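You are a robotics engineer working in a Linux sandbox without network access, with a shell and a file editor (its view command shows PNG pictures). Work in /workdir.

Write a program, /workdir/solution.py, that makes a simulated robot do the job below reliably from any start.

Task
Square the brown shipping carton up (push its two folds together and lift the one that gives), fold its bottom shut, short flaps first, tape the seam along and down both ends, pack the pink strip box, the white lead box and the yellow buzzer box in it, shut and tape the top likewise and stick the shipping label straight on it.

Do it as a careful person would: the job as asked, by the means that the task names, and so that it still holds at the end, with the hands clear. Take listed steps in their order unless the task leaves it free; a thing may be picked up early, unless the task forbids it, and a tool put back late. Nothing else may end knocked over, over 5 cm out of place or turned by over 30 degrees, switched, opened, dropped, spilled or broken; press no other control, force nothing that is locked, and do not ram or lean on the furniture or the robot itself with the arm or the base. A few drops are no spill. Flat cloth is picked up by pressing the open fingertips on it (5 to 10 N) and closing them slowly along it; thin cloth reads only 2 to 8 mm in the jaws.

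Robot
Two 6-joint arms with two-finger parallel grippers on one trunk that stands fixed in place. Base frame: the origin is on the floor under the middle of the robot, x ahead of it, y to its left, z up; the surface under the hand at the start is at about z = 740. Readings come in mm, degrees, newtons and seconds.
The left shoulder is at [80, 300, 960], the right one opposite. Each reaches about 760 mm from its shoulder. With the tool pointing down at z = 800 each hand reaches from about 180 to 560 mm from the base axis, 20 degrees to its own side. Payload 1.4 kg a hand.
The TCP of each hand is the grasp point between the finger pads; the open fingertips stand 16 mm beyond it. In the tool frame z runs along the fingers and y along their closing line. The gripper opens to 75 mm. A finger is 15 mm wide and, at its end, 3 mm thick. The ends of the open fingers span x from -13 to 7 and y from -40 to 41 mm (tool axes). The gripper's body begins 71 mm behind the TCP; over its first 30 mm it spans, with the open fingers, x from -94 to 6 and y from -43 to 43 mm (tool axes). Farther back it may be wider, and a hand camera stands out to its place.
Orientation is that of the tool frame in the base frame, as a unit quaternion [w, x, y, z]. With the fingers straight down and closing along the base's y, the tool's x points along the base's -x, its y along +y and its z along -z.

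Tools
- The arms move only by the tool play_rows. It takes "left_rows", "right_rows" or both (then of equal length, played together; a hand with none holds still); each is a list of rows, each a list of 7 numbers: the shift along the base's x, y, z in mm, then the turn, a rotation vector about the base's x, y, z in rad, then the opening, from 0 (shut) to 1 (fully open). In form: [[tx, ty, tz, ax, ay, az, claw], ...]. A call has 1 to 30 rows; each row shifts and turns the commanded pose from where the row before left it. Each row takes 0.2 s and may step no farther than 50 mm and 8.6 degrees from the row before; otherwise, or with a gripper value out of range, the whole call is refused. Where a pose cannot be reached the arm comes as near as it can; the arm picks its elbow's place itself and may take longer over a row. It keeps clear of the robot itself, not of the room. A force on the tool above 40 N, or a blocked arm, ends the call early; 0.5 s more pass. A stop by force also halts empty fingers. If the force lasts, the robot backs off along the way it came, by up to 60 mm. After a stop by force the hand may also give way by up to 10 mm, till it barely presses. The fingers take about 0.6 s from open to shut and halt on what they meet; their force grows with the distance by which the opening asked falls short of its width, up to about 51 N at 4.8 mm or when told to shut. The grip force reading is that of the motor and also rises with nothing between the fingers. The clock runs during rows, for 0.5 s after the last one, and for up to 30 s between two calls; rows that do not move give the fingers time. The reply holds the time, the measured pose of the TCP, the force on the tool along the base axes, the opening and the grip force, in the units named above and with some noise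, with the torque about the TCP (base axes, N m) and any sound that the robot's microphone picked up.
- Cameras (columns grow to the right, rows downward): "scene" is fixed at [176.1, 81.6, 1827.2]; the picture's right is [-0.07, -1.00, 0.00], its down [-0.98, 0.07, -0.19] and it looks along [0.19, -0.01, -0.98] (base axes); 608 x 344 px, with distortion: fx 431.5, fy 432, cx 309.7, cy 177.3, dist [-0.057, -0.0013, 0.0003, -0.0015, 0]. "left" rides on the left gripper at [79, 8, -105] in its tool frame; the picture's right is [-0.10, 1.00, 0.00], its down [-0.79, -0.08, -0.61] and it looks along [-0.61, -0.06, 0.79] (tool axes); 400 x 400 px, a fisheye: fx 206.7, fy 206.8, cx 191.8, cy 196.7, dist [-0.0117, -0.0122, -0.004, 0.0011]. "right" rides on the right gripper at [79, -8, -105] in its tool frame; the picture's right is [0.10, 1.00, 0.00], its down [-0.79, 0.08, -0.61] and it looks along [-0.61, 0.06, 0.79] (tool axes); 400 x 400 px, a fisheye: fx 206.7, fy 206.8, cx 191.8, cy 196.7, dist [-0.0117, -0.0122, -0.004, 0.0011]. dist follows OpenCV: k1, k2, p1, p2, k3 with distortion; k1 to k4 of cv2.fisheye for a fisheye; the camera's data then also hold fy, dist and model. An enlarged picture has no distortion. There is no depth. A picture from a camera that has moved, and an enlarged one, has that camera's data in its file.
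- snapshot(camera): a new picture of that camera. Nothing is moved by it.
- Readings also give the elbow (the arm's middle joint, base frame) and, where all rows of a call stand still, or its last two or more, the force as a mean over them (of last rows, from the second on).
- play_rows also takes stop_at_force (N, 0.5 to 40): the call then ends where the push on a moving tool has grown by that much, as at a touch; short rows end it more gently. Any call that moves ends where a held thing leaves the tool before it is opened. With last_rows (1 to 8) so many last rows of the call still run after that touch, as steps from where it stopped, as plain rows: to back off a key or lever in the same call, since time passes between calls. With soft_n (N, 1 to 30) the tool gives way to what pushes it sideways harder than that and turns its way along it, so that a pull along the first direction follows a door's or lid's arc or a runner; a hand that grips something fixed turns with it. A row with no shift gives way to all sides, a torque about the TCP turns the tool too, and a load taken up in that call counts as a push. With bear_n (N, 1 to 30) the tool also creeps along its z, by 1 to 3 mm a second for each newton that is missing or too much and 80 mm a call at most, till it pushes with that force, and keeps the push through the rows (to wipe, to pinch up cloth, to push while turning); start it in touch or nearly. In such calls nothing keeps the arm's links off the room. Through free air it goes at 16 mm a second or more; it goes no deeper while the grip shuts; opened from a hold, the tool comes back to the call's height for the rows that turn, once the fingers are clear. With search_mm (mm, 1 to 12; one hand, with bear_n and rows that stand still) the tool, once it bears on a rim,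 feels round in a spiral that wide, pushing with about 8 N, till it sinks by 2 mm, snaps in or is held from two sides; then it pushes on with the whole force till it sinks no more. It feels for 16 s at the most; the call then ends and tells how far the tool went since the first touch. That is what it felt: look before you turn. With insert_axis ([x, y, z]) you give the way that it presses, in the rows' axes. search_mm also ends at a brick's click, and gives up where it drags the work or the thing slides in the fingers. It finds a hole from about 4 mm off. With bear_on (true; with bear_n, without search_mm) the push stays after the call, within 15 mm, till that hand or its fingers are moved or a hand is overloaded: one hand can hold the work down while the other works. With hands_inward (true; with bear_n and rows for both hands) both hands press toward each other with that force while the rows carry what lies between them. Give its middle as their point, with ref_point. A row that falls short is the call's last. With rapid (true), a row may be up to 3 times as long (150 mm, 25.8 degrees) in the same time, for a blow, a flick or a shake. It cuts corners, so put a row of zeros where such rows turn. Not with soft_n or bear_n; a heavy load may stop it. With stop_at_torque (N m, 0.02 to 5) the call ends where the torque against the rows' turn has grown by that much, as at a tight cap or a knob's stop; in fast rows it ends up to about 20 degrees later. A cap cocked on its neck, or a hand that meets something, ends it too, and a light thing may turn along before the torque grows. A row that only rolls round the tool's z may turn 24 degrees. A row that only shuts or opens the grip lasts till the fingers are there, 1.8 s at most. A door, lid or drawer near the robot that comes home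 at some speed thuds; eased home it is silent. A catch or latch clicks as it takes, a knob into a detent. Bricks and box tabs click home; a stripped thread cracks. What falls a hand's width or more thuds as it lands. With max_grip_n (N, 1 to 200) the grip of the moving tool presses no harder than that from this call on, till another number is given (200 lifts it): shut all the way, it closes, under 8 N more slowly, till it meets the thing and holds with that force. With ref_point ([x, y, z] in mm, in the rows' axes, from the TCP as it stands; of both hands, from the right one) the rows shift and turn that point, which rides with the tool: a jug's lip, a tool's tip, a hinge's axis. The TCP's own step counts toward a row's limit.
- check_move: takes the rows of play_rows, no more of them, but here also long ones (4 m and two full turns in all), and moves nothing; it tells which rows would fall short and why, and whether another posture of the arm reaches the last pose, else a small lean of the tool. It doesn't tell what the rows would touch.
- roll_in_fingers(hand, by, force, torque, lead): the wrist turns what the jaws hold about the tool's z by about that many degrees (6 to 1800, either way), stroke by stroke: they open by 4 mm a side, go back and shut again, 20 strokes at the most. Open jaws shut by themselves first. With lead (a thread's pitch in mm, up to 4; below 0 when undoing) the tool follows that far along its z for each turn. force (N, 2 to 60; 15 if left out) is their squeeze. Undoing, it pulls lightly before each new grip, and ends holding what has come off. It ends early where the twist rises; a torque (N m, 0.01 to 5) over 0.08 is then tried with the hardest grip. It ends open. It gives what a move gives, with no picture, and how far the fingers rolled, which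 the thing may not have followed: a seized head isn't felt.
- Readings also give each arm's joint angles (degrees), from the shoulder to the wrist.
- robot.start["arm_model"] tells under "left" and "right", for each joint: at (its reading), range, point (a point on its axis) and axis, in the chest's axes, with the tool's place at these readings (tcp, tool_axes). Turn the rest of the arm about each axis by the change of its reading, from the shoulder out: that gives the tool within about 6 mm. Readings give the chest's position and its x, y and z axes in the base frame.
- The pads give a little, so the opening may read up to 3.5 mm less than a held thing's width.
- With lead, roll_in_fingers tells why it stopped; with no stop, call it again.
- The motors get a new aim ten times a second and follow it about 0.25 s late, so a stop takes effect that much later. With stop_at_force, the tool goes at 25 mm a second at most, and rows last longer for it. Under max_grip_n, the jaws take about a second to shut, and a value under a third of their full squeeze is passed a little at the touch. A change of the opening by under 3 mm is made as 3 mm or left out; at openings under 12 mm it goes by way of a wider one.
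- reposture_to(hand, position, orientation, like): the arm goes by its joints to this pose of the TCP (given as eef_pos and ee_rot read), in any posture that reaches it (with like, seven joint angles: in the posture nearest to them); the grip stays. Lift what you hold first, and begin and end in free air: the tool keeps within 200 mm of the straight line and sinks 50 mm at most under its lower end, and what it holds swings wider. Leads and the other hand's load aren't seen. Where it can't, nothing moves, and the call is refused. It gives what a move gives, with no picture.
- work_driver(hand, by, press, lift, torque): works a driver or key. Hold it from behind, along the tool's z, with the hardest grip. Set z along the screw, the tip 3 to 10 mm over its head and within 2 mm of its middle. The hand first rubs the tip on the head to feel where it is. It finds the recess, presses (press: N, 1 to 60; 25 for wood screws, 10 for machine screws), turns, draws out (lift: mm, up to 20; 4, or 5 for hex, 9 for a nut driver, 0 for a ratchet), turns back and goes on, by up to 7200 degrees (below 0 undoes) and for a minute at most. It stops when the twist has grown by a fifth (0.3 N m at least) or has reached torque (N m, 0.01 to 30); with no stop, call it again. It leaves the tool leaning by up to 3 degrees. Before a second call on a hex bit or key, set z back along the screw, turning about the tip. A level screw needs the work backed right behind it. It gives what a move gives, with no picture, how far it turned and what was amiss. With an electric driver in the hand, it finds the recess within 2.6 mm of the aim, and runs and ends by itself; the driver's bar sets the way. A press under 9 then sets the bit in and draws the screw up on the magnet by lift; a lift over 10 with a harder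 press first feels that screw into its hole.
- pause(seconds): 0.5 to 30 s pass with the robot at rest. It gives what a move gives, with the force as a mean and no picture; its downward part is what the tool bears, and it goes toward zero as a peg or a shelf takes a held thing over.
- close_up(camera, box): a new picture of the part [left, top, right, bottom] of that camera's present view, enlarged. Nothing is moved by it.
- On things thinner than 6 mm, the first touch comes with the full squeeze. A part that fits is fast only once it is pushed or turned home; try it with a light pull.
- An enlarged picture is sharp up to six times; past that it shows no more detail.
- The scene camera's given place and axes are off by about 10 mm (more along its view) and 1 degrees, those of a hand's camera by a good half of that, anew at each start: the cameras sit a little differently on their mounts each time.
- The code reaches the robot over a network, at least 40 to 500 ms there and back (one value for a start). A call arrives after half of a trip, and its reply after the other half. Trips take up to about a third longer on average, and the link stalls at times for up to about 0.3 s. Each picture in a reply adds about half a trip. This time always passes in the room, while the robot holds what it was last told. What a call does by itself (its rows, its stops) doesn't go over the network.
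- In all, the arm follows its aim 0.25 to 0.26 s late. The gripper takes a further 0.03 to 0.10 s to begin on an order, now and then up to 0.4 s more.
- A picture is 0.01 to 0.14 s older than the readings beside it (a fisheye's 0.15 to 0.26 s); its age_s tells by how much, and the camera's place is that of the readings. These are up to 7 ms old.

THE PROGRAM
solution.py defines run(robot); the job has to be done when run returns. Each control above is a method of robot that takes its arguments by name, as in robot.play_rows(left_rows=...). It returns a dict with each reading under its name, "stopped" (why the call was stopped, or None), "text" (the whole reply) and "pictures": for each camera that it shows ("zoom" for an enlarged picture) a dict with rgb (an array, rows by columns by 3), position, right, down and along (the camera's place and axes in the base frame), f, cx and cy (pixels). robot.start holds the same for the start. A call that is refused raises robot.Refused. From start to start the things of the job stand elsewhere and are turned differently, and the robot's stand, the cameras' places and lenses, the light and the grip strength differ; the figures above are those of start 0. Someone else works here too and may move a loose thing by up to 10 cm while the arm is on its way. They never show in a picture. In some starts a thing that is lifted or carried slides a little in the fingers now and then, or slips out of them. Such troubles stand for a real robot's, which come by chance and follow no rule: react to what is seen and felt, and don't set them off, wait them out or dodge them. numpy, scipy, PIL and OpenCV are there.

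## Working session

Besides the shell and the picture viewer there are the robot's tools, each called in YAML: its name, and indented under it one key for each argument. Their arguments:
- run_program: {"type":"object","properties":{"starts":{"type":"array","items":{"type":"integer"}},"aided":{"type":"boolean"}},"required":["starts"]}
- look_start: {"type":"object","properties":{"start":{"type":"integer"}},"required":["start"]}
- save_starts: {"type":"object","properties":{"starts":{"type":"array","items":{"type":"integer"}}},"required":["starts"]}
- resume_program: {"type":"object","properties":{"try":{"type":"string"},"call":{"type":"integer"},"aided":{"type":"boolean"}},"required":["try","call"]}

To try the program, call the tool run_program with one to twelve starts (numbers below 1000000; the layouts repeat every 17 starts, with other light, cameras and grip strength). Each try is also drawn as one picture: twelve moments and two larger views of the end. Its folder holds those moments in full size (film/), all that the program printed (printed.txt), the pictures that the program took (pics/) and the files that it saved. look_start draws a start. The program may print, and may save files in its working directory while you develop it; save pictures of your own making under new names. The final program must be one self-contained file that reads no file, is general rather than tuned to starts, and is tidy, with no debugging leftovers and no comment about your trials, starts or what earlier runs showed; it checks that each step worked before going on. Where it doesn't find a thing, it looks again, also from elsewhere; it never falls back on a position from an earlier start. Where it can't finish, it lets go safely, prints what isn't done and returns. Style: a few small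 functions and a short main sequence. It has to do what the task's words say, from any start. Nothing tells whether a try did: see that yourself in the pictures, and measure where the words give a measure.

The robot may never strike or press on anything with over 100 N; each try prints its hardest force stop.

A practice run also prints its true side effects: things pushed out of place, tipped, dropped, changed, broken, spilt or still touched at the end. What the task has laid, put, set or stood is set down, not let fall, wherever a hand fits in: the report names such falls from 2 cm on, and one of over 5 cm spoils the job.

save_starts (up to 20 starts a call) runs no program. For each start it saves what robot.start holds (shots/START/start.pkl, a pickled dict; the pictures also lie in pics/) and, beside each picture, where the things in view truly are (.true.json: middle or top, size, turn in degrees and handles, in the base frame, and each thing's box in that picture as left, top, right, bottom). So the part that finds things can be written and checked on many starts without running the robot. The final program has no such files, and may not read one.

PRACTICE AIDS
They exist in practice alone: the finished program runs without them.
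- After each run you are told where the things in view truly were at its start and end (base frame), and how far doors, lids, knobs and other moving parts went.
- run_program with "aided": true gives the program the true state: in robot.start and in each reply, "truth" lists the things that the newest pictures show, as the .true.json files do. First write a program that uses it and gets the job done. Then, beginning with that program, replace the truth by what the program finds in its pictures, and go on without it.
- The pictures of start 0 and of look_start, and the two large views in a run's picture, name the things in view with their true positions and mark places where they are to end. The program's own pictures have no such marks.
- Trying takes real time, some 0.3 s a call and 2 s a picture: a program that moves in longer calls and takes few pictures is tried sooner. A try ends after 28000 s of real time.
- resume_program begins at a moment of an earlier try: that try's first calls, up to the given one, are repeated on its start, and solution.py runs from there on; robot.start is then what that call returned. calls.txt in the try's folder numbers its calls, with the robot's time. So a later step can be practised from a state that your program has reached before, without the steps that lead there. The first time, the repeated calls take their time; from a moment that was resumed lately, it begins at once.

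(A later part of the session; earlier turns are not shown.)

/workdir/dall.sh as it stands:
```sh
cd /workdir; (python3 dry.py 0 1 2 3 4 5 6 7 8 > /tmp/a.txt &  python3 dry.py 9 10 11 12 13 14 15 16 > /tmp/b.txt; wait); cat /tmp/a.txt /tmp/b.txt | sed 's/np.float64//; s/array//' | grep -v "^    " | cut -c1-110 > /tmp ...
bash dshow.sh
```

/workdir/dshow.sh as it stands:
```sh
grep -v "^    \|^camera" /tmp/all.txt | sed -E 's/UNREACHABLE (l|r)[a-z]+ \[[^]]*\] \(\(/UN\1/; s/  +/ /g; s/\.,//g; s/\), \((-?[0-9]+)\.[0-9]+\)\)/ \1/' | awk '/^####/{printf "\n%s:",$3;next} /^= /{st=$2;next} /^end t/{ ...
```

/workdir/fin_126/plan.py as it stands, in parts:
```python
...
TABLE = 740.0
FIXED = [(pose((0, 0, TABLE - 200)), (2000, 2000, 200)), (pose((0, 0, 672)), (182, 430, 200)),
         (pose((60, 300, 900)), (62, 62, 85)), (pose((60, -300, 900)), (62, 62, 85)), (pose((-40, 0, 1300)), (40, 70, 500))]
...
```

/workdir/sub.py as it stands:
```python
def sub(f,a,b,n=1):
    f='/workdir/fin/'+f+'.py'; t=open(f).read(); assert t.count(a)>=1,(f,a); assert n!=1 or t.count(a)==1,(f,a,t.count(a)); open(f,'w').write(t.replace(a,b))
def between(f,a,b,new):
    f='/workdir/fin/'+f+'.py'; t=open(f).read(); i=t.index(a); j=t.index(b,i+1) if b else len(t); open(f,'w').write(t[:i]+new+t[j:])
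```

```bash
cd /workdir && ls runs | grep -E "^12[4-6]_" | tr '\n' ' '; echo; for d in runs/126_start*; do s=${d##*start}; echo -n "$s:$((s%17)) "; done; echo; cat ev.sh; cat fin/dev.py
```

```text
124_start34 124_start35 124_start36 124_start37 124_start39 124_start40 124_start43 124_start44 124_start45 124_start46 124_start48 124_start49 126_start51 126_start53 126_start55 126_start56 126_start57 126_start58 126_start59 126_start60 126_start63 126_start64 126_start66 126_start67 
51:0 53:2 55:4 56:5 57:6 58:7 59:8 60:9 63:12 64:13 66:15 67:16 
# ev.sh RUN [starts]: events
r=$1; shift; for d in $([ $# -gt 0 ] && for s in "$@"; do echo runs/${r}_start$s; done || ls -d runs/${r}_start*); do echo "#### $d"; grep -n "MISHAP\|FAILED\|CRASH\|DONE\|STOP\|ANCHOR\|UNREACH\|TIGHT\|bare\|label at\|^==" $d/log.txt | sed 's/np\.\(float\|int\)64//g; s/array//g; s/stopped in //; s/; the commanded pose is now the measured one//; s/ (the readings are from after the stop)//' | awk -F: '/:== /{split($2,a," "); st=a[2]; next} /bare \[\(0\), \(0\), \(0\)/{next} {k=$0; sub(/^[0-9]+:/,"",k); k=substr(k,1,14); if(k!=p)print "[" st "] " substr($0,1,130); p=k}' | head -${N:-14}; done
import pickle, os, time, traceback, sys
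np.set_printoptions(precision=1,suppress=True,linewidth=200)
_logf=open('log.txt','w'); _trf=open('trace.txt','w'); DEV={'n':0,'G':np.eye(4),'look':0,'step':''}
def log(*a): print(*a,file=_logf,flush=True)
def status(rig,tag='',hands=SIDE):
    for h in hands:
        a=rig.arms[h]; T=a.at()
        log('  ',tag,'t%.0f'%rig.reply['time'],h[0],'at',T[:3,3],'err',T[:3,3]-a.aim[:3,3],'%.1fdeg'%gap(T,a.aim)[1],'F',a.force,'w',a.width)
class Counted:
    def __init__(s,robot): s.__dict__.update(_r=robot,start=robot.start,Refused=robot.Refused)
    def __getattr__(s,k):
        f=getattr(s._r,k)
        def g(**a):
            if k=='play_rows' and FILM and not a.pop('whole',0):
                n=len(a.get('left_rows') or a['right_rows'])
                for i in range(0,n,FILM):
                    r=g(whole=1,**{q:x[i:i+FILM] if q.endswith('rows') else x for q,x in a.items()}); spy(RIG[0],r)
                    if r['stopped']: break
                return r
            DEV['n']+=1; r=f(**a)
            if k in('play_rows','pause') and RIG:
                w=sys._getframe(1); st=[]
                while w: st.append('%s:%d'%(w.f_code.co_name,w.f_lineno)); w=w.f_back
                print(DEV['n'],'t%.1f'%r['time'],len(a.get('left_rows') or a.get('right_rows') or []),'<'.join(x.split(':')[0] for x in st[1:4]),*['| %s q %s trail %s F %s w %.1f g %.0f'%(h[0],read_joints(r,h),joints_for(h,RIG[0].arms[h].sent)[0]-read_joints(r,h),np.r_[r[h+'_wrist_force'],100*np.array(r[h+'_torque'])],r[h+'_grip_width'],r[h+'_grasp_force']) for h in SIDE if h+'_rows' in a],r['stopped'] or '',file=_trf,flush=True)
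            for l in r['text'].split('\n'):
                if 'hear' in l and 'rip' not in l: log('     HEARD',l[:100])
            return r
        return g
RIG=[]
def spy(rig,r=None,tag=''):
    rig.moved=False
    for a in rig.arms.values(): a.read(r or rig.reply)
    V=close_up(rig,vec(380,0,840),260)+[rig.look(h) for h in SIDE if h[0] in SPY]; T=truths(V); c=rig.carton and true_carton(T,rig.carton,DEV['G']); keep('spy',V)
    P=[apply(inv(under(c) if abs(c.S[2,1])>0.7 else c.S),apply(a.at(),a.point)).round() if c else a.at()[:3,3].round() for a in rig.arms.values()]
    log('     spy',tag,DEV['look'],c and show(c),'L',P[0],rig.arms['left'].force.round(),'R',P[1],rig.arms['right'].force.round())
def truths(views): return {t['name'].replace('brown shipping carton','c').strip():t for v in views for t in v.truth or []}
def true_things(T):
    o={k.split()[0]:pose(t['centre'],turn(Z,t['yaw'])) for k,t in T.items() if 'box' in k}
    if 'c inside' in T: t=T['c inside']; R=turn(Z,t['yaw']); o['flat']=pose(vec(*t['top'][:2],745)+44.5*R[:,1]+77*R[:,0],R)
    if 'red tape gun' in T: t=T['red tape gun']; o['gun']=pose(t['centre'],turn(Z,t['yaw']))
    if 'shipping label' in T: t=T['shipping label']; o['label']=pose(t['centre'],turn(Z,t['yaw']+90))
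    return o
def yaw_of(T): return np.degrees(np.arctan2(T[1,0],T[0,0]))
def miss(k,F,T):
    p=180 if k in BOXES else 360
    return '%s %s'%(k,None) if F is None else '%s %s %.0f'%(k,F[:2,3].round(),yaw_of(F))+('' if T is None else ' err %s %.1f'%(F[:2,3]-(DEV['G']@T)[:2,3],(yaw_of(F)-yaw_of(DEV['G']@T)+p/2)%p-p/2))
def keep(name,views,**extra):
    os.makedirs('looks',exist_ok=True); DEV['look']+=1
    V=[{**{k:x for k,x in v.__dict__.items() if k not in('colours','free')},'arms':{h:a.__dict__ for h,a in v.arms.items()}} for v in views]
    pickle.dump(dict(extra,views=V,G=DEV['G'],step=DEV['step'],n=DEV['n']),open('looks/%03d_%s.pkl'%(DEV['look'],name),'wb'))
def align(rig,views,F):
    keep('survey',views); T=true_things(truths(views)); ks=[k for k in F if F[k] is not None and k in T and gap(F[k],T[k])[0]<60]
    if len(ks)>2:
        A=np.array([F[k][:3,3] for k in ks]); B=np.array([T[k][:3,3] for k in ks]); a,b=A.mean(0),B.mean(0)
        R=turn(Z,np.degrees(np.arctan2(np.cross(B-b,A-a)[:,2].sum(),((A-a)*(B-b))[:,:2].sum()))); DEV['G']=pose((a-R@b)*(1,1,0),R)
    log('edge %.0f wall %.0f'%(rig.edge,rig.wall),'|'.join(miss(k,F[k],T.get(k)) for k in F))
def noted(rig,name,views,F):
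    log('   #%d'%(DEV['look']+1),'t%.0f'%rig.reply['time'],miss(name,F,true_things(truths(views)).get(name)),[v.camera[0] for v in views]); keep(name,views,found=F,near=rig.things.get(name),thing=name)
def cparts(th):
    c,s=np.cos(np.radians(th)),np.sin(np.radians(th)); P={}
    for n,p,h in (('front',(-75*c,-75*s-2),50.5),('back',(75*c,75*s+2),50.5),('left',(-110-2*s,2*c),46.5),('right',(110+2*s,-2*c),46.5)):
        P['c %s wall'%n if n!='front' else 'c']=('centre',vec(p[0],0,p[1]))
        P['c %s bottom flap'%n]=('pivot',vec(p[0],-h,p[1])); P['c %s top flap'%n]=('pivot',vec(p[0],h,p[1]))
    return P
def true_carton(T,guess,G):
    top=guess.angles['other']>45; last=DEV.setdefault('angles',{})
    last.update({k:t['now'] for k,t in T.items() if 'now' in t})
    th=next((T[k]['now'] if k!='c back wall' else 180-T[k]['now'] for k in ('c left wall','c right wall','c back wall') if k in T),last.get('th',2)); last['th']=th
    P=cparts(th); ks=[k for k in P if k in T]
    if len(ks)<3: return None
    A=[P[k][1] for k in ks]; B=[vec(*T[k][P[k][0]]) for k in ks]; a,b=np.mean(A,0),np.mean(B,0)
    A=[p-a for p in A]; B=[p-b for p in B]
    for k in ks:
        if 'flap' in k and k.split()[1] in('front','back'):
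            A.append(X*60*(1 if k in('c back bottom flap','c front top flap') else -1)); B.append(60*vec(*T[k]['axis']))
    R=Rotation.align_vectors(np.array(B),np.array(A))[0].as_matrix(); K=G@pose(b-R@a,R)
    sx=1 if K[:3,0]@guess.S[:3,0]>0 else -1; z=Y*(1 if top else -1); y=np.cross(z,X*sx)
    S=K@pose(z*50.5,np.column_stack([X*sx,y,z])); e='top' if top else 'bottom'
    names=dict(far='back' if y[2]>0 else 'front',near='front' if y[2]>0 else 'back',right='right' if sx>0 else 'left',left='left' if sx>0 else 'right')
    c=Carton(S,walls=180-th if top else th,other=guess.angles['other'],**{k:last.get('c %s %s flap'%(n,e),0) for k,n in names.items()})
    c.legs=[last.get('c %s %s flap'%(n,'bottom' if top else 'top'),0) for n in names.values()]; return c
def show(c): return '%s yaw %.1f tip %.0f '%(c.S[:3,3],yaw_of(c.S)+90,np.degrees(np.arccos(min(1,max(abs(c.S[2,2]),abs(c.S[2,1]))))))+' '.join('%s=%.0f'%(k[0],a) for k,a in c.angles.items() if k!='other')
def tracked(rig,views,guess,loose,c,fit):
    T=truths(views); true=true_carton(T,c,DEV['G']); tag='   #%d t%.0f %s'%(DEV['look']+1,rig.reply['time'],''.join(v.camera[0] for v in views))
    keep('carton',views,guess=(guess.S,guess.angles),loose=loose,true=true and (true.S,true.angles,true.legs),blocks=dict(rig.blocks),found=(c.S,c.angles))
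    log(tag,show(c),'fit %.2f'%fit,'| off' if true else '',*([c.S[:2,3]-true.S[:2,3],'%.1f'%(yaw_of(c.S)-yaw_of(true.S)),' '.join('%s%+.0f'%(k[0],a-true.angles[k]) for k,a in c.angles.items() if abs(a-true.angles[k])>4),'tip %s'%show(true).split('tip ')[1].split()[0]] if true else []))
def peek(rig,*cams):
    r=[rig.look(c) for c in cams]; return r,truths(r)
def gunlog(rig,S,tag):
    R=rig.arms['right']; s=''
    if tag in('ready','first half','down'):
        V,T=peek(rig,'right','scene'); keep('gun_held',V,grip=R.hold,S=S); g=T.get('red tape gun')
        if g: s='grip off %s'%apply(inv(R.at()@inv(R.hold)),apply(DEV['G'],g['centre']))
    log('    ',tag,'roller',apply(inv(S),apply(R.at(),R.point)),'F',S[:3,:3].T@R.force,'w',R.width,s)
def boxlog(rig):
    V,T=peek(rig,'left'); keep('packed',V,S=rig.carton.S)
    log('     boxes',*['%s %s %.0f tilt %s'%(k[:5],apply(inv(rig.carton.S)@DEV['G'],t['centre']).round(),t['yaw'],t.get('tilt')) for k,t in T.items() if 'box' in k])
def labellog(rig,tag):
    V,T=peek(rig,'right','scene'); keep('label_'+tag,V,S=rig.carton.S); t=T.get('shipping label'); R=rig.arms['right']
    log('     label',tag,t and (apply(inv(rig.carton.S)@DEV['G'],t['centre']).round(),'yaw',t['yaw']+yaw_of(DEV['G'])-yaw_of(rig.carton.S),'tilt',t.get('tilt')),'w',R.width)
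def pack_state(rig):
    d={k:v for k,v in rig.__dict__.items() if k not in('robot','arms','scene','carton','reply','last_seen')}
    return dict(rig=d,arms={h:a.__dict__ for h,a in rig.arms.items()},scene=rig.scene and {k:v for k,v in rig.scene.__dict__.items() if k not in('arms','colours','free')},carton=rig.carton and (rig.carton.S,rig.carton.angles),dev=dict(DEV))
def run_dev(robot):
    rig=Rig(Counted(robot)); first=0; RIG.append(rig)
    if RESUME:
        s=pickle.load(open('/workdir/runs/%s/ck%02d.pkl'%RESUME,'rb')); first=RESUME[1]; rig.__dict__.update(s['rig']); DEV.update(s['dev'])
        for h in SIDE: rig.arms[h].__dict__.update(s['arms'][h])
        rig.scene=View.__new__(View); rig.scene.__dict__.update(s['scene']); rig.last_seen=rig.carton=s['carton'] and Carton(s['carton'][0],**s['carton'][1])
    try:
        for k,(step,_) in enumerate(STEPS):
            if first<=k<=LAST:
                DEV['step']='%02d_%s'%(k,step.__name__); log('== %d %s call %d t%.0f'%(k,step.__name__,DEV['n'],rig.reply['time'])); pickle.dump(pack_state(rig),open('ck%02d.pkl'%k,'wb')); attempt(rig,step)
        log('DONE t%.0f'%rig.reply['time']); pickle.dump(pack_state(rig),open('ck%02d.pkl'%(min(LAST,len(STEPS))+1),'wb')); log('call',DEV['n'])
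    except Failed as e: log('FAILED',e,'call',DEV['n'])
    except Exception: log('CRASH',traceback.format_exc()[-900:])
run=run_dev
```

```bash
cd /workdir && cat fin/kin.py | head -140; python3 dry.py 15 | cut -c1-150
```

```text
import copy
import itertools
import re
from collections import namedtuple
from contextlib import suppress
from functools import partial
import numpy as np
import cv2
from scipy.ndimage import gaussian_filter1d
from scipy.optimize import minimize
from scipy.sparse import coo_matrix
from scipy.sparse.csgraph import connected_components
from scipy.spatial.distance import cdist
from scipy.spatial.transform import Rotation

X, Y, Z = np.eye(3)
SIDE = {'left': 1, 'right': -1}
DOWN = np.diag([-1.0, 1.0, -1.0])
JOINT_LOW = np.array([-140, -88, 16, -88, -88, -118.0])
JOINT_HIGH = np.array([140, 118, 175, 88, 88, 118.0])
WRIST_IN_TOOL = np.array([-44.0, 0.0, -166.3])
UPPER_ARM, FOREARM, FOREARM_BEND, WRIST_LINK = 264.0, 252.25, np.radians(13.77), 74.0


def vec(*values):
    return np.array(values, float)


def unit(v):
    return np.asarray(v, float) / np.linalg.norm(v)


def units(rows):
    return rows / np.maximum(np.linalg.norm(rows, axis=-1, keepdims=True), 1e-9)


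def turn(axis, degrees):
    """Rotation matrix about an axis."""
    return cv2.Rodrigues(unit(axis) * np.radians(degrees))[0]


def rotvec(R):
    return Rotation.from_matrix(R).as_rotvec()


def pose(p=(0, 0, 0), R=np.eye(3)):
    T = np.eye(4)
    T[:3, :3], T[:3, 3] = R, p
    return T


def nudge(x):
    """Pose from a shift in mm and a rotation vector in degrees."""
    return pose(x[:3], cv2.Rodrigues(np.radians(x[3:6]))[0])


def inv(T):
    return pose(-T[:3, :3].T @ T[:3, 3], T[:3, :3].T)


def apply(T, points):
    return np.asarray(points, float) @ T[:3, :3].T + T[:3, 3]


def shifted(T, by):
    return pose(T[:3, 3] + by, T[:3, :3])


def about(point, axis, degrees):
    """Motion that turns about a line through a point."""
    R = turn(axis, degrees)
    return pose(point - R @ point, R)


def axes(z, x=None, y=None):
    """Tool orientation from the finger direction z and roughly one more axis."""
    z = unit(z)
    y = unit(np.cross(z, x)) if y is None else unit(y - z * np.dot(y, z))
    return np.column_stack([np.cross(y, z), y, z])


def blend(A, B, s):
    R = cv2.Rodrigues(s * rotvec(B[:3, :3] @ A[:3, :3].T))[0] @ A[:3, :3]
    return pose(A[:3, 3] + s * (B[:3, 3] - A[:3, 3]), R)


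def gap(A, B):
    """Distance in mm and angle in degrees between two poses."""
    return np.linalg.norm(A[:3, 3] - B[:3, 3]), np.degrees(np.linalg.norm(rotvec(B[:3, :3] @ A[:3, :3].T)))


def arm_base(hand):
    return vec(60, 300 * SIDE[hand], 960)


def chain(hand, q):
    """Tool pose, joint points and joint axes for the joint angles q (degrees)."""
    slew = turn(Z, q[0])
    out, across = slew @ X, slew @ Y
    lean = np.radians([q[1], q[1] + q[2], q[1] + q[2] + q[3]]) - [0, FOREARM_BEND, 0]
    points = [arm_base(hand), arm_base(hand) + 20 * out]
    for length, a in zip((UPPER_ARM, FOREARM, WRIST_LINK), lean):
        points.append(points[-1] + length * (np.sin(a) * out + np.cos(a) * Z))
    pitched = slew @ turn(Y, q[1] + q[2] + q[3] - 180)
    R = pitched @ turn(X, q[4]) @ DOWN @ turn(Z, q[5])
    T = pose(points[-1] - R @ WRIST_IN_TOOL, R)
    return T, np.array(points + points[-1:]), np.array([Z, across, across, across, pitched @ X, R[:, 2]])


def joints_for(hand, T):
    """Joint angles (degrees) of a tool pose, and how many degrees they keep from their ends."""
    R = T[:3, :3]
    wrist = apply(T, WRIST_IN_TOOL) - arm_base(hand)
    slew = np.arctan2(wrist[1], wrist[0])
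    out, across = vec(np.cos(slew), np.sin(slew), 0), vec(-np.sin(slew), np.cos(slew), 0)
    swing = np.arcsin(np.clip(R[:, 2] @ across, -1, 1))
    pitch = np.arctan2(R[:, 2] @ out, R[2, 2]) % (2 * np.pi)
    r, z = wrist @ out - 20 - WRIST_LINK * np.sin(pitch), wrist[2] - WRIST_LINK * np.cos(pitch)
    c = (r * r + z * z - UPPER_ARM ** 2 - FOREARM ** 2) / (2 * UPPER_ARM * FOREARM)
    bend = np.arccos(np.clip(c, -1, 1))
    shoulder = np.arctan2(r, z) - np.arctan2(FOREARM * np.sin(bend), UPPER_ARM + FOREARM * np.cos(bend))
    elbow = bend + FOREARM_BEND
    hinge = -np.cos(pitch) * out + np.sin(pitch) * Z
    roll = np.arctan2(hinge @ R[:, 1], -hinge @ R[:, 0])
    q = np.degrees([slew, shoulder, elbow, pitch - shoulder - elbow, swing, roll])
    return q, min((q - JOINT_LOW).min(), (JOINT_HIGH - q).min()) - 100 * max(0.0, c - 1)


def read_pose(reply, hand):
    w, x, y, z = reply[hand + '_ee_rot']
    return pose(reply[hand + '_eef_pos'], Rotation.from_quat([x, y, z, w]).as_matrix())


def read_joints(reply, hand):
    a, s = reply[hand + '_joint angles'], SIDE[hand]
    return vec(-s * a[0], a[1], a[3], a[4], s * (a[5] - 90), -s * a[6])
#### layout 15 edge 133 wall 598 foot [588.   3.]
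= erect cpu 1 t 79
parking pink (0, 0, 0, 0) 10
     to (360, 475, 180) 10
site (-70, -20, 0) worth 0
    span 1 20
    span 7 40
    span 12 60
    span 18 80
    span 25 100
    span 45 120
    span 70 160
    span 86 180
site (-10, 0, 0) worth 10
= fold_bottom_short_flaps cpu 0 t 133
    short by -3
    short by -4
= fold_long_flaps cpu 0 t 180
site (0, 0, 0) worth 10
    near 9 6 [-26.   4.  58.]
    near 18 5 [-26.  14.  57.]
    near 27 5 [-26.  23.  54.]
    near 36 4 [-26.  32.  50.]
    near 47 4 [-28.  43.  45.]
    near 57 4 [-29.  52.  38.]
= tape_seam cpu 1 t 327
site (0, 0, 0) worth 10
shy 0
turning grip 25 9
gun stand (-20, -20, 20) -41 -> 10
turning grip 25 10
camera left (-40, 62, 0, 230) 10 1.00
camera right (80, 50, 0, 230) 10 0.71
    bare [0]
= turn_over cpu 1 t 381
site (-30, 0, 0) worth 10
shy 0
site (0, 0, 0) worth 10
= pack cpu 1 t 469
    packed 1.00
    packed 1.00
    packed 1.00
= fold_top_short_flaps cpu 0 t 487
    short by -2
= fold_long_flaps cpu 0 t 540
site (10, -20, -5) worth 10
    near 9 6 [-26.   4.  58.]
    near 18 6 [-26.  13.  57.]
    near 27 5 [-26.  23.  54.]
    near 36 4 [-26.  31.  50.]
    near 46 4 [-27.  41.  45.]
    near 56 4 [-29.  51.  38.]
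= tape_seam cpu 3 t 674
site (10, 20, 4) worth 6
shy 0
turning grip 25 10
camera left (-40, 62, 0, 230) 10 1.00
camera right (100, 50, 0, 230) 7 0.84
    bare [0]
= put_gun_back cpu 0 t 691
turning grip 25 9
= stick_label cpu 1 t 790
label grip (30, 30) 10
site (0, 0, 0) worth 10
shy 0
camera left (-100, 62, 0, 230) 10 0.99
camera right (80, 62, 0, 230) 10 0.99
    label at (array([0., 0.]), np.float64(0.0))
end t 798 calls 394
```

```bash
cd /workdir && grep -n -A42 "^== 4" runs/126_start66/log.txt | sed 's/np\.\(float\|int\)64//g; s/array//g' | cut -c1-190; grep "pick" runs/126_start66/trace.txt | sed -n 8,50p | cut -c1-200
```

```text
136:== 4 tape_seam call 387 t602
137-site (0, 0, 0) worth 10
138-shy 0
139-   #29 t617 slr [417.3 -71.4 918. ] yaw 1.6 tip 0 w=88 n=46 f=45 l=89 r=89 fit 0.35 | off [-0.1  2.2] -0.8  tip 0
140-   slid t629 l at [366.6  42.6 905.8] err [ 3.3 -6.6  5.2] 2.1deg F [0.6 0.9 1.5] w 55.9
141-   slid t629 r at [ 409.4 -201.4  899.6] err [-3.6  7.9 -0.9] 2.4deg F [ 4.1 -2.4  1.7] w 56.2
142-   #30 t634 slr [392.2 -80.  918. ] yaw 45.0 tip 0 w=88 n=46 f=45 l=89 r=89 fit 0.32 | off [-0.4  1.3] 0.0  tip 0
143-gun stand (-20, 0, 30) -44 -> 10
144-    gun score 1.74
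145-   #31 t646 gun [ 349. -434.] -2 err [-0.7  1.6] -1.2 ['s', 'r']
146-STOP  [('right', '5', '7.0')] []
147-STOP  [('right', '1', '5.0')] []
148-STOP  [('right', '1', '5.0')] []
149-STOP  [('right', '1', '5.0')] []
150-STOP  [('right', '1', '16.0')] []
151-STOP  [('right', '1', '27.0')] []
152-STOP  [('right', '1', '36.0')] []
153-STOP  [('right', '1', '34.0')] []
154-STOP  [('right', '1', '34.0')] []
155-STOP  [('right', '1', '35.0')] []
156-    arrived [-3.   1.  31.9]
157-   grip t659 r at [ 287.4 -447.4  794.9] err [-3.   1.  31.9] 0.9deg F [-0.7 -0.1  2.1] w 55.9
158-gun stand (-20, 0, 30) -47 -> 10
159-ANCHOR right False [ 0.3 -0.8 -0.7  0.7 -0.6  0.7] time: 664.4
160-left_eef_pos: [315.6, 355.0, 1058.7]
161-left_ee_rot: [0.261, -0.1, 0.958, 0.055]
162-left_wrist_force: [0.5, -0.3, -1.6]
163-left_torque: [0.02, -0.08, -0.04]
164-left_grip_width: 74.7
165-left_grasp_force: 
166-    gun score 1.71
167-   #32 t668 gun [ 350. -433.] -1 err [0.4 2.5] -0.5 ['s', 'r']
168-STOP  [('right', '2', '10.0')] []
169-STOP  [('right', '1', '19.0')] []
170-STOP  [('right', '1', '19.0')] []
171-STOP  [('right', '1', '19.0')] []
172-STOP  [('right', '1', '18.0')] []
173-    arrived [-1.7  1.9 16.9]
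174-   grip t678 r at [ 290.  -446.4  779.9] err [-1.7  1.9 16.9] 0.5deg F [-0.8 -1.5  2.4] w 55.9
175-gun stand (-20, 0, 30) -45 -> 10
176-ANCHOR right False [ 0.2 -0.6 -0.2 -0.2  0.7  0.6] time: 683.4
177-left_eef_pos: [315.7, 355.5, 1060.2]
178-left_ee_rot: [0.263, -0.101, 0.958, 0.055]
111 t193.2 1 settle<reach_thing<pick | l q [-14.2  23.  110.9  43.8   4.   23.3] trail [-0.2 -1.2 -0.3 -0.4  0.5  0.3] F [ 0.   0.8 -2.1 -6.  -4.   3. ] w 75.1 g 0 
112 t194.4 1 settle<reach_thing<pick | l q [-14.2  22.9 111.   44.2   3.7  23. ] trail [-0.2 -1.4  0.9  0.4 -0.7 -0.7] F [ 3.8 -1.4  0.8  5.   0.  -2. ] w 75.1 g 0 
116 t198.9 3 move<pick<clear_site | l q [-14.3  26.3 114.5  38.    3.6  22.6] trail [-0.4  1.   0.5 -0.9 -0.6 -0.9] F [ 0.   0.8  1.8  6.   0.  -5. ] w 75.1 g 0 
117 t200.1 1 settle<pick<clear_site | l q [-14.3  26.5 114.   37.4   3.4  22.3] trail [-0.4  0.8 -0.5 -0.5 -0.4 -0.9] F [-2.7 -0.1  0.9  5.   2.  -8. ] w 75.1 g 0 
118 t201.2 1 settle<pick<clear_site | l q [-14.3  26.4 114.   38.    3.5  22.1] trail [-0.4 -0.8 -0.5  0.3  0.8 -0.7] F [-0.2  1.3 -1.1 -3.   1.  -4. ] w 75.1 g 0 
119 t202.8 3 move<pick<clear_site | l q [-14.4  30.5 116.5  31.8   3.8  22.1] trail [-0.3  1.   0.4 -0.8  0.5 -0.4] F [ 0.3  0.8  1.6 -3.   7.  -2. ] w 75.1 g 0 
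120 t204.1 1 settle<pick<clear_site | l q [-14.3  30.8 115.7  31.4   3.6  22.4] trail [-0.4  0.7 -0.4 -0.4 -0.6  0.3] F [-3.4  0.9  1.3  1.   1.   5. ] w 75.1 g 0 
121 t205.2 1 settle<pick<clear_site | l q [-14.4  30.7 116.1  31.5   3.5  22.5] trail [-0.3 -0.9  0.5  0.7 -0.5  0.2] F [ 3.  -0.5 -1.8  1.  -8.   1. ] w 75.1 g 0 
122 t207.5 1 grip<pick<clear_site | l q [-14.3  30.6 116.2  32.    3.4  22.5] trail [-0.4 -0.8  0.4  0.2 -0.4  0.2] F [ 1.6 -0.5  0.5  5.   0.   1. ] w 51.1 g 21 
123 t209.0 3 move<lift<pick | l q [-14.3  23.7 111.8  42.    3.5  22.6] trail [-0.4 -1.5 -0.7  1.4 -0.2  0.2] F [ 1.   0.6 -3.   1.   0.  -2. ] w 51.1 g 21 
411 t643.8 1 settle<reach_thing<pick | r q [-37.6  -0.3 139.   20.9  13.8 -29.3] trail [-0.2 -1.2  0.6 -0.5 -0.8  0.6] F [ 2.3 -1.6 -1.   6.   1.   4. ] w 55.9 g 0 
415 t648.8 5 move<pick<shift_gun | r q [-37.4   7.8 144.    9.1  13.7 -29.1] trail [ 0.4  1.6  1.5 -3.  -1.   1. ] F [0.3 0.3 2.8 4.  1.  7. ] w 55.9 g 0 
416 t650.0 1 settle<pick<shift_gun | r q [-37.4   7.8 144.1   8.8  13.6 -29. ] trail [ 0.4  1.3  1.3 -2.9 -0.8  1.1] F [-0.7 -0.3  1.5  3.  -2.   7. ] w 55.9 g 0 
417 t651.1 1 settle<pick<shift_gun | r q [-37.4   7.8 144.1   8.7  13.6 -29. ] trail [ 0.4  1.3  1.3 -2.7 -0.8  1. ] F [ 0.3 -0.7  2.3  7.   1.   7. ] w 55.9 g 0 
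418 t652.3 1 settle<pick<shift_gun | r q [-37.4   7.8 144.1   8.7  13.6 -29. ] trail [ 0.4  1.3  1.3 -2.6 -0.8  1. ] F [0.7 0.  2.7 7.  5.  5. ] w 55.9 g 0 
419 t653.5 3 move<pick<shift_gun | r q [-37.4   8.  144.1   8.6  13.6 -29. ] trail [  0.4   8.4   3.4 -11.5  -0.8   0.9] F [ 0.3 -1.5  1.9  3.   5.   4. ] w 55.9 g 0 
420 t654.6 2 send<move<pick | r q [-37.4   8.  144.1   8.6  13.6 -29. ] trail [  0.4   8.4   3.4 -11.5  -0.8   0.9] F [ 0.  -0.4  2.3  4.   4.   1. ] w 55.9 g 0 
422 t656.9 1 settle<pick<shift_gun | r q [-37.4   8.  144.1   8.6  13.6 -29. ] trail [  0.4   8.1   3.3 -11.5  -0.8   1. ] F [-0.7 -0.5  2.1  7.  -1.   5. ] w 55.9 g 0 
423 t657.9 1 settle<pick<shift_gun | r q [-37.4   8.  144.1   8.6  13.6 -29. ] trail [  0.4   8.1   3.3 -11.6  -0.8   1. ] F [-0.2 -0.8  1.4  5.   2.   2. ] w 55.9 g 0 
424 t659.0 1 settle<pick<shift_gun | r q [-37.4   8.  144.2   8.6  13.6 -29. ] trail [  0.4   8.1   3.2 -11.6  -0.8   1. ] F [-0.7 -0.1  2.1  6.   1.   1. ] w 55.9 g 0 
425 t660.2 1 grip<pick<shift_gun | r q [-37.4   8.  144.2   8.6  13.6 -29. ] trail [ 0.4  0.2  0.7 -0.7 -0.8  0.7] F [-1.2  0.3  1.8  5.   2.   3. ] w 55.9 g 0 
426 t662.0 4 move<lift<pick | r q [-37.5  -1.  139.1  19.9  13.4 -28.9] trail [ 0.5 -0.8 -0.7  2.1 -0.6  0.8] F [-0.4  0.4 -2.3 -1.  -6.   1. ] w 55.9 g 0 
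429 t665.6 1 settle<reach_thing<pick | r q [-37.3  -0.9 139.4  21.5  13.7 -28.6] trail [0.3 0.8 0.5 0.5 0.6 0.5] F [-1.  -0.5  1.2 -6.  -5.   1. ] w 55.9 g 0 
433 t670.6 5 move<pick<shift_gun | r q [-37.1   8.8 144.7   7.8  13.8 -29.1] trail [ 0.3  0.9  0.5 -1.5  1.  -0.8] F [ 0.1 -1.3  2.4  5.   7.  -2. ] w 55.9 g 0 
434 t672.0 1 settle<pick<shift_gun | r q [-37.1   9.  144.3   6.5  13.9 -29.7] trail [ 0.3  0.7 -0.6 -1.   0.9 -0.4] F [-2.9  1.7  1.1  4.   7.  -4. ] w 55.9 g 0 
435 t673.4 3 move<pick<shift_gun | r q [-37.1  11.2 145.8   3.5  13.9 -29.7] trail [ 0.3  5.4  1.4 -6.2  0.9 -0.2] F [-0.5 -1.3  1.9  0.   7.   1. ] w 55.9 g 0 
436 t674.6 1 send<move<pick | r q [-37.1  11.2 145.8   3.1  13.9 -29.7] trail [ 0.3  5.4  1.4 -5.8  0.9 -0.2] F [-1.  -1.6  2.3  1.   7.   1. ] w 55.9 g 0 
437 t675.9 1 settle<pick<shift_gun | r q [-37.1  11.2 145.8   3.1  13.9 -29.7] trail [ 0.3  5.5  1.1 -5.6  0.9  0.8] F [-0.8 -0.6  1.7 -1.   9.  -2. ] w 55.9 g 0 
438 t677.0 1 settle<pick<shift_gun | r q [-37.   11.2 145.8   3.1  13.9 -29.7] trail [ 0.2  5.5  1.1 -5.6  0.9  0.8] F [-0.6 -1.5  2.4 -1.  10.  -1. ] w 55.9 g 0 
439 t678.1 1 settle<pick<shift_gun | r q [-37.   11.2 145.8   3.1  13.9 -29.7] trail [ 0.2  5.5  1.1 -5.6  0.9  0.8] F [-0.8 -1.5  2.4  4.  10.  -3. ] w 55.9 g 0 
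440 t679.3 1 grip<pick<shift_gun | r q [-37.   11.2 145.8   3.1  13.9 -29.7] trail [ 0.2  1.2  0.1 -0.5  0.9 -0.2] F [-1.   0.6  2.6 -1.   8.  -4. ] w 55.9 g 0 
441 t681.0 4 move<lift<pick | r q [-36.9  -0.9 138.3  20.9  14.1 -29.6] trail [ 0.1 -0.6 -0.2  1.2  0.7  0.7] F [  0.   -0.1  -2.  -10.   -2.    0. ] w 55.9 g 0 
444 t684.6 1 settle<reach_thing<pick | r q [-37.   -0.6 139.3  21.6  13.9 -29.1] trail [ 0.2  0.8  0.3 -0.7 -0.7  0.4] F [-0.8  0.5  2.1  1.   4.   2. ] w 55.9 g 0 
445 t685.8 1 settle<reach_thing<pick | r q [-37.   -0.6 139.2  21.4  13.8 -29.2] trail [ 0.2  0.8 -0.8 -0.6 -0.6 -0.5] F [-1.9  1.4 -0.5  7.   2.  -2. ] w 55.9 g 0 
449 t690.8 5 move<pick<shift_gun | r q [-37.3   9.  144.6   7.9  13.8 -29.3] trail [-0.1  0.6  0.7 -1.7 -0.8  0.3] F [ 0.4  0.8  2.9  8.   1.  -1. ] w 55.9 g 0 
450 t691.9 1 settle<pick<shift_gun | r q [-37.3   9.  144.2   6.7  13.6 -29.3] trail [-0.1 -1.1 -0.5 -1.4 -0.6  0.3] F [ 0.4  0.2 -2.  10.   3.   3. ] w 55.9 g 0 
451 t693.3 3 move<pick<shift_gun | r q [-37.3  12.4 146.    2.5  13.4 -29.3] trail [-0.1  4.2  1.2 -5.2 -0.4  0.3] F [ 0.7 -0.1  1.1  9.   3.   3. ] w 55.9 g 0 
452 t694.4 1 send<move<pick | r q [-37.3  12.4 146.    1.9  13.4 -29.3] trail [-0.1  4.2  1.2 -4.6 -0.4  0.3] F [0.  0.  2.3 0.  3.  1. ] w 55.9 g 0 
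453 t695.6 1 settle<pick<shift_gun | r q [-37.3  12.4 146.    1.8  13.4 -29.3] trail [-0.1  3.9  1.  -4.4  1.   0.3] F [-0.2 -0.2  2.1  6.   2.   2. ] w 55.9 g 0 
454 t696.7 1 settle<pick<shift_gun | r q [-37.3  12.4 146.    1.8  13.4 -29.3] trail [-0.1  4.2  1.  -4.6  1.   0.3] F [ 0.3 -0.1  1.8  5.   1.   3. ] w 55.9 g 0 
455 t697.9 1 settle<pick<shift_gun | r q [-37.3  12.4 146.1   1.8  13.4 -29.3] trail [-0.1  4.2  0.9 -4.6  1.   0.3] F [-0.5  0.1  2.1  8.   2.   3. ] w 55.9 g 0 
456 t699.0 1 grip<pick<shift_gun | r q [-37.3  12.4 146.1   1.8  13.4 -29.3] trail [-0.1  1.   0.3 -0.7 -0.3  0.3] F [0.2 0.5 2.1 7.  2.  2. ] w 55.9 g 0 
457 t700.8 4 move<lift<pick | r q [-37.3  -1.3 139.2  19.9  13.7 -29.2] trail [-0.1 -0.2 -1.1  2.2  0.7  0.2] F [ 0.3  0.2 -2.  -3.  -1.  -1. ] w 55.9 g 0 
```

```bash
cd /workdir && python3 - <<'E'
from sub import *
sub('plan','(182, 430, 200)','(182, 480, 200)')
E
bash dall.sh; grep -h "turning grip\|gun stand\|####" /tmp/all.txt | tr '\n' ';' | sed 's/####/\n/g; s/turning grip/tg/g; s/edge[^;]*;//g'
```

```text
0: [tape_s] site (0, 0, 0) worth 10; [tape_s] shy 0; [tape_s] turning grip 25 10; [tape_s] turning grip 25 10; [turn_o] shy 0; [tape_s] site (-20, -60, -8) worth 8; [tape_s] shy 0; [tape_s] turning grip 25 10; [put_gu] turning grip 25 10; [stick_] shy 1;
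1: [tape_s] site (0, 0, 0) worth 10; [tape_s] shy 0; [tape_s] turning grip 25 10; [tape_s] turning grip 25 10; [turn_o] shy 0; [tape_s] site (20, 60, 12) worth 10; [tape_s] shy 0; [tape_s] turning grip 25 10; [put_gu] turning grip 25 10; [stick_] shy 0;
2: [erect] parking yellow (180, -20, -50, 0) 1; [tape_s] site (30, 0, 4) worth 10; [tape_s] shy 0; [tape_s] turning grip 50 10; [tape_s] turning grip 25 10; [turn_o] shy 0; [tape_s] site (50, 40, 12) worth 10; [tape_s] shy 0; [tape_s] turning grip 25 10; [put_gu] turning grip 50 10; [stick_] shy 0;
3: [tape_s] site (40, 0, 4) worth 10; [tape_s] shy 0; [tape_s] turning grip 25 10; [tape_s] turning grip 25 10; [turn_o] shy 0; [tape_s] site (30, 0, 0) worth 9; [tape_s] shy 0; [tape_s] turning grip 25 10; [put_gu] turning grip 25 10; [stick_] shy 0;
4: [tape_s] site (0, 0, 0) worth 10; [tape_s] shy 0; [tape_s] turning grip 25 10; [tape_s] turning grip 25 10; [turn_o] shy 0; [tape_s] site (10, 20, 4) worth 10; [tape_s] shy 0; [tape_s] turning grip 25 10; [put_gu] turning grip 25 10; [stick_] shy 0;
5: [tape_s] site (0, 0, 0) worth 10; [tape_s] shy 0; [tape_s] turning grip 30 10; [tape_s] turning grip 30 10; [turn_o] shy 0; [tape_s] site (0, 0, 0) worth 10; [tape_s] shy 0; [tape_s] turning grip 30 10; [put_gu] turning grip 30 10; [stick_] shy 0;
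6: [tape_s] site (0, 0, 0) worth 10; [tape_s] shy 0; [tape_s] turning grip 25 10; [tape_s] turning grip 25 10; [turn_o] shy 0; [tape_s] site (10, 20, 4) worth 10; [tape_s] shy 0; [tape_s] turning grip 25 10; [put_gu] turning grip 25 10; [stick_] shy 0;
7: [erect] parking yellow (0, 0, -50, 12) 1; [tape_s] site (0, 0, 0) worth 10; [tape_s] shy 0; [tape_s] turning grip 25 10; [tape_s] turning grip 25 10; [turn_o] shy 0; [tape_s] site (20, 0, 12) worth 10; [tape_s] shy 0; [tape_s] turning grip 25 10; [put_gu] turning grip 25 10; [stick_] shy 0;
8: [erect] parking yellow (180, 0, -30, 12) 6; [tape_s] site (0, 0, 0) worth 10; [tape_s] shy 0; [tape_s] turning grip 25 10; [tape_s] turning grip 25 10; [turn_o] shy 0; [tape_s] site (0, 0, 0) worth 10; [tape_s] shy 0; [tape_s] turning grip 25 10; [put_gu] turning grip 25 10; [stick_] shy 0;
9: [tape_s] site (-30, -60, -8) worth 7; [tape_s] shy 0; [tape_s] turning grip 25 10; [turn_o] shy 0; [tape_s] site (-30, 0, -4) worth -3; [tape_s] shy 1; [tape_s] turning grip 25 10; [stick_] shy 0.5;
10: [tape_s] site (0, 0, 0) worth 10; [tape_s] shy 0; [tape_s] turning grip 25 10; [tape_s] turning grip 25 10; [turn_o] shy 0; [tape_s] site (0, 0, 0) worth 10; [tape_s] shy 0; [tape_s] turning grip 25 10; [put_gu] turning grip 25 10; [stick_] shy 0;
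11: [tape_s] site (0, 0, 0) worth 10; [tape_s] shy 0; [tape_s] turning grip 25 10; [tape_s] turning grip 25 10; [turn_o] shy 0; [tape_s] site (10, 20, 4) worth 10; [tape_s] shy 0; [tape_s] turning grip 25 10; [put_gu] turning grip 25 10; [stick_] shy 0;
12: [tape_s] site (0, 0, 0) worth 10; [tape_s] shy 0; [tape_s] turning grip 25 10; [tape_s] turning grip 25 10; [turn_o] shy 0; [tape_s] site (10, 20, 4) worth 10; [tape_s] shy 0; [tape_s] turning grip 25 10; [put_gu] turning grip 25 10; [stick_] shy 0;
13: [tape_s] site (0, 0, 0) worth 10; [tape_s] shy 0; [tape_s] turning grip 25 10; [tape_s] turning grip 25 10; [turn_o] shy 0; [tape_s] site (0, -20, 0) worth 10; [tape_s] shy 0; [tape_s] turning grip 25 10; [put_gu] turning grip 25 10; [stick_] label grip (0, 46) 4.752894452272699; [stick_] shy 0;
14: [tape_s] site (0, 0, 0) worth 10; [tape_s] shy 0; [tape_s] turning grip 25 10; [tape_s] turning grip 25 10; [turn_o] shy 0; [tape_s] site (10, 0, 4) worth 10; [tape_s] shy 0; [tape_s] turning grip 25 10; [put_gu] turning grip 25 10; [stick_] shy 0;
15: [erect] site (-70, -20, 0) worth 0; [tape_s] site (0, 0, 0) worth 10; [tape_s] shy 0; [tape_s] turning grip -5 10; [tape_s] turning grip 25 10; [turn_o] shy 0; [tape_s] site (10, 20, 4) worth 6; [tape_s] shy 0; [tape_s] turning grip 25 10; [put_gu] turning grip -5 10; [stick_] shy 0;
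16: [tape_s] site (0, 0, 0) worth 10; [tape_s] shy 0; [tape_s] turning grip 25 10; [tape_s] turning grip 25 10; [turn_o] shy 0; [tape_s] site (-10, -20, -4) worth 10; [tape_s] shy 0; [tape_s] turning grip 25 10; [put_gu] turning grip 25 10; [stick_] shy 0;

 layout 0 tg 25 10;gun stand (0, -40, 60) -115 -> 10;tg 25 10;tg 25 10;tg 25 10;
 layout 1 tg 25 10;gun stand (0, 0, 40) -68 -> 10;tg 25 10;tg 25 10;tg 25 10;
 layout 2 tg 50 10;gun stand (-100, 0, 10) -14 -> 10;tg 25 10;tg 25 10;tg 50 10;
 layout 3 tg 25 10;gun stand (0, 0, 30) -46 -> 10;tg 25 10;tg 25 10;tg 25 10;
 layout 4 tg 25 10;gun stand (-20, -40, 30) -7 -> 10;tg 25 10;tg 25 10;tg 25 10;
 layout 5 tg 30 10;gun stand (-60, -20, 10) -11 -> 10;tg 30 10;tg 30 10;tg 30 10;
 layout 6 tg 25 10;gun stand (-40, -20, 20) -7 -> 10;tg 25 10;tg 25 10;tg 25 10;
 layout 7 tg 25 10;gun stand (0, 0, 20) -22 -> 10;tg 25 10;tg 25 10;tg 25 10;
 layout 8 tg 25 10;gun stand (-40, 0, 30) -56 -> 10;tg 25 10;tg 25 10;tg 25 10;
 layout 9 tg 25 10;tg 25 10;
 layout 10 tg 25 10;gun stand (-20, 0, 20) -28 -> 10;tg 25 10;tg 25 10;tg 25 10;
 layout 11 tg 25 10;gun stand (-20, -20, 20) -7 -> 10;tg 25 10;tg 25 10;tg 25 10;
 layout 12 tg 25 10;gun stand (0, 0, 40) -55 -> 10;tg 25 10;tg 25 10;tg 25 10;
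 layout 13 tg 25 10;gun stand (-20, 0, 20) -4 -> 10;tg 25 10;tg 25 10;tg 25 10;
 layout 14 tg 25 10;gun stand (-20, 0, 20) -27 -> 10;tg 25 10;tg 25 10;tg 25 10;
 layout 15 tg -5 10;gun stand (0, -20, 30) -1 -> 10;tg 25 10;tg 25 10;tg -5 10;
 layout 16 tg 25 10;gun stand (0, -20, 0) -7 -> 10;tg 25 10;tg 25 10;tg 25 10;
```

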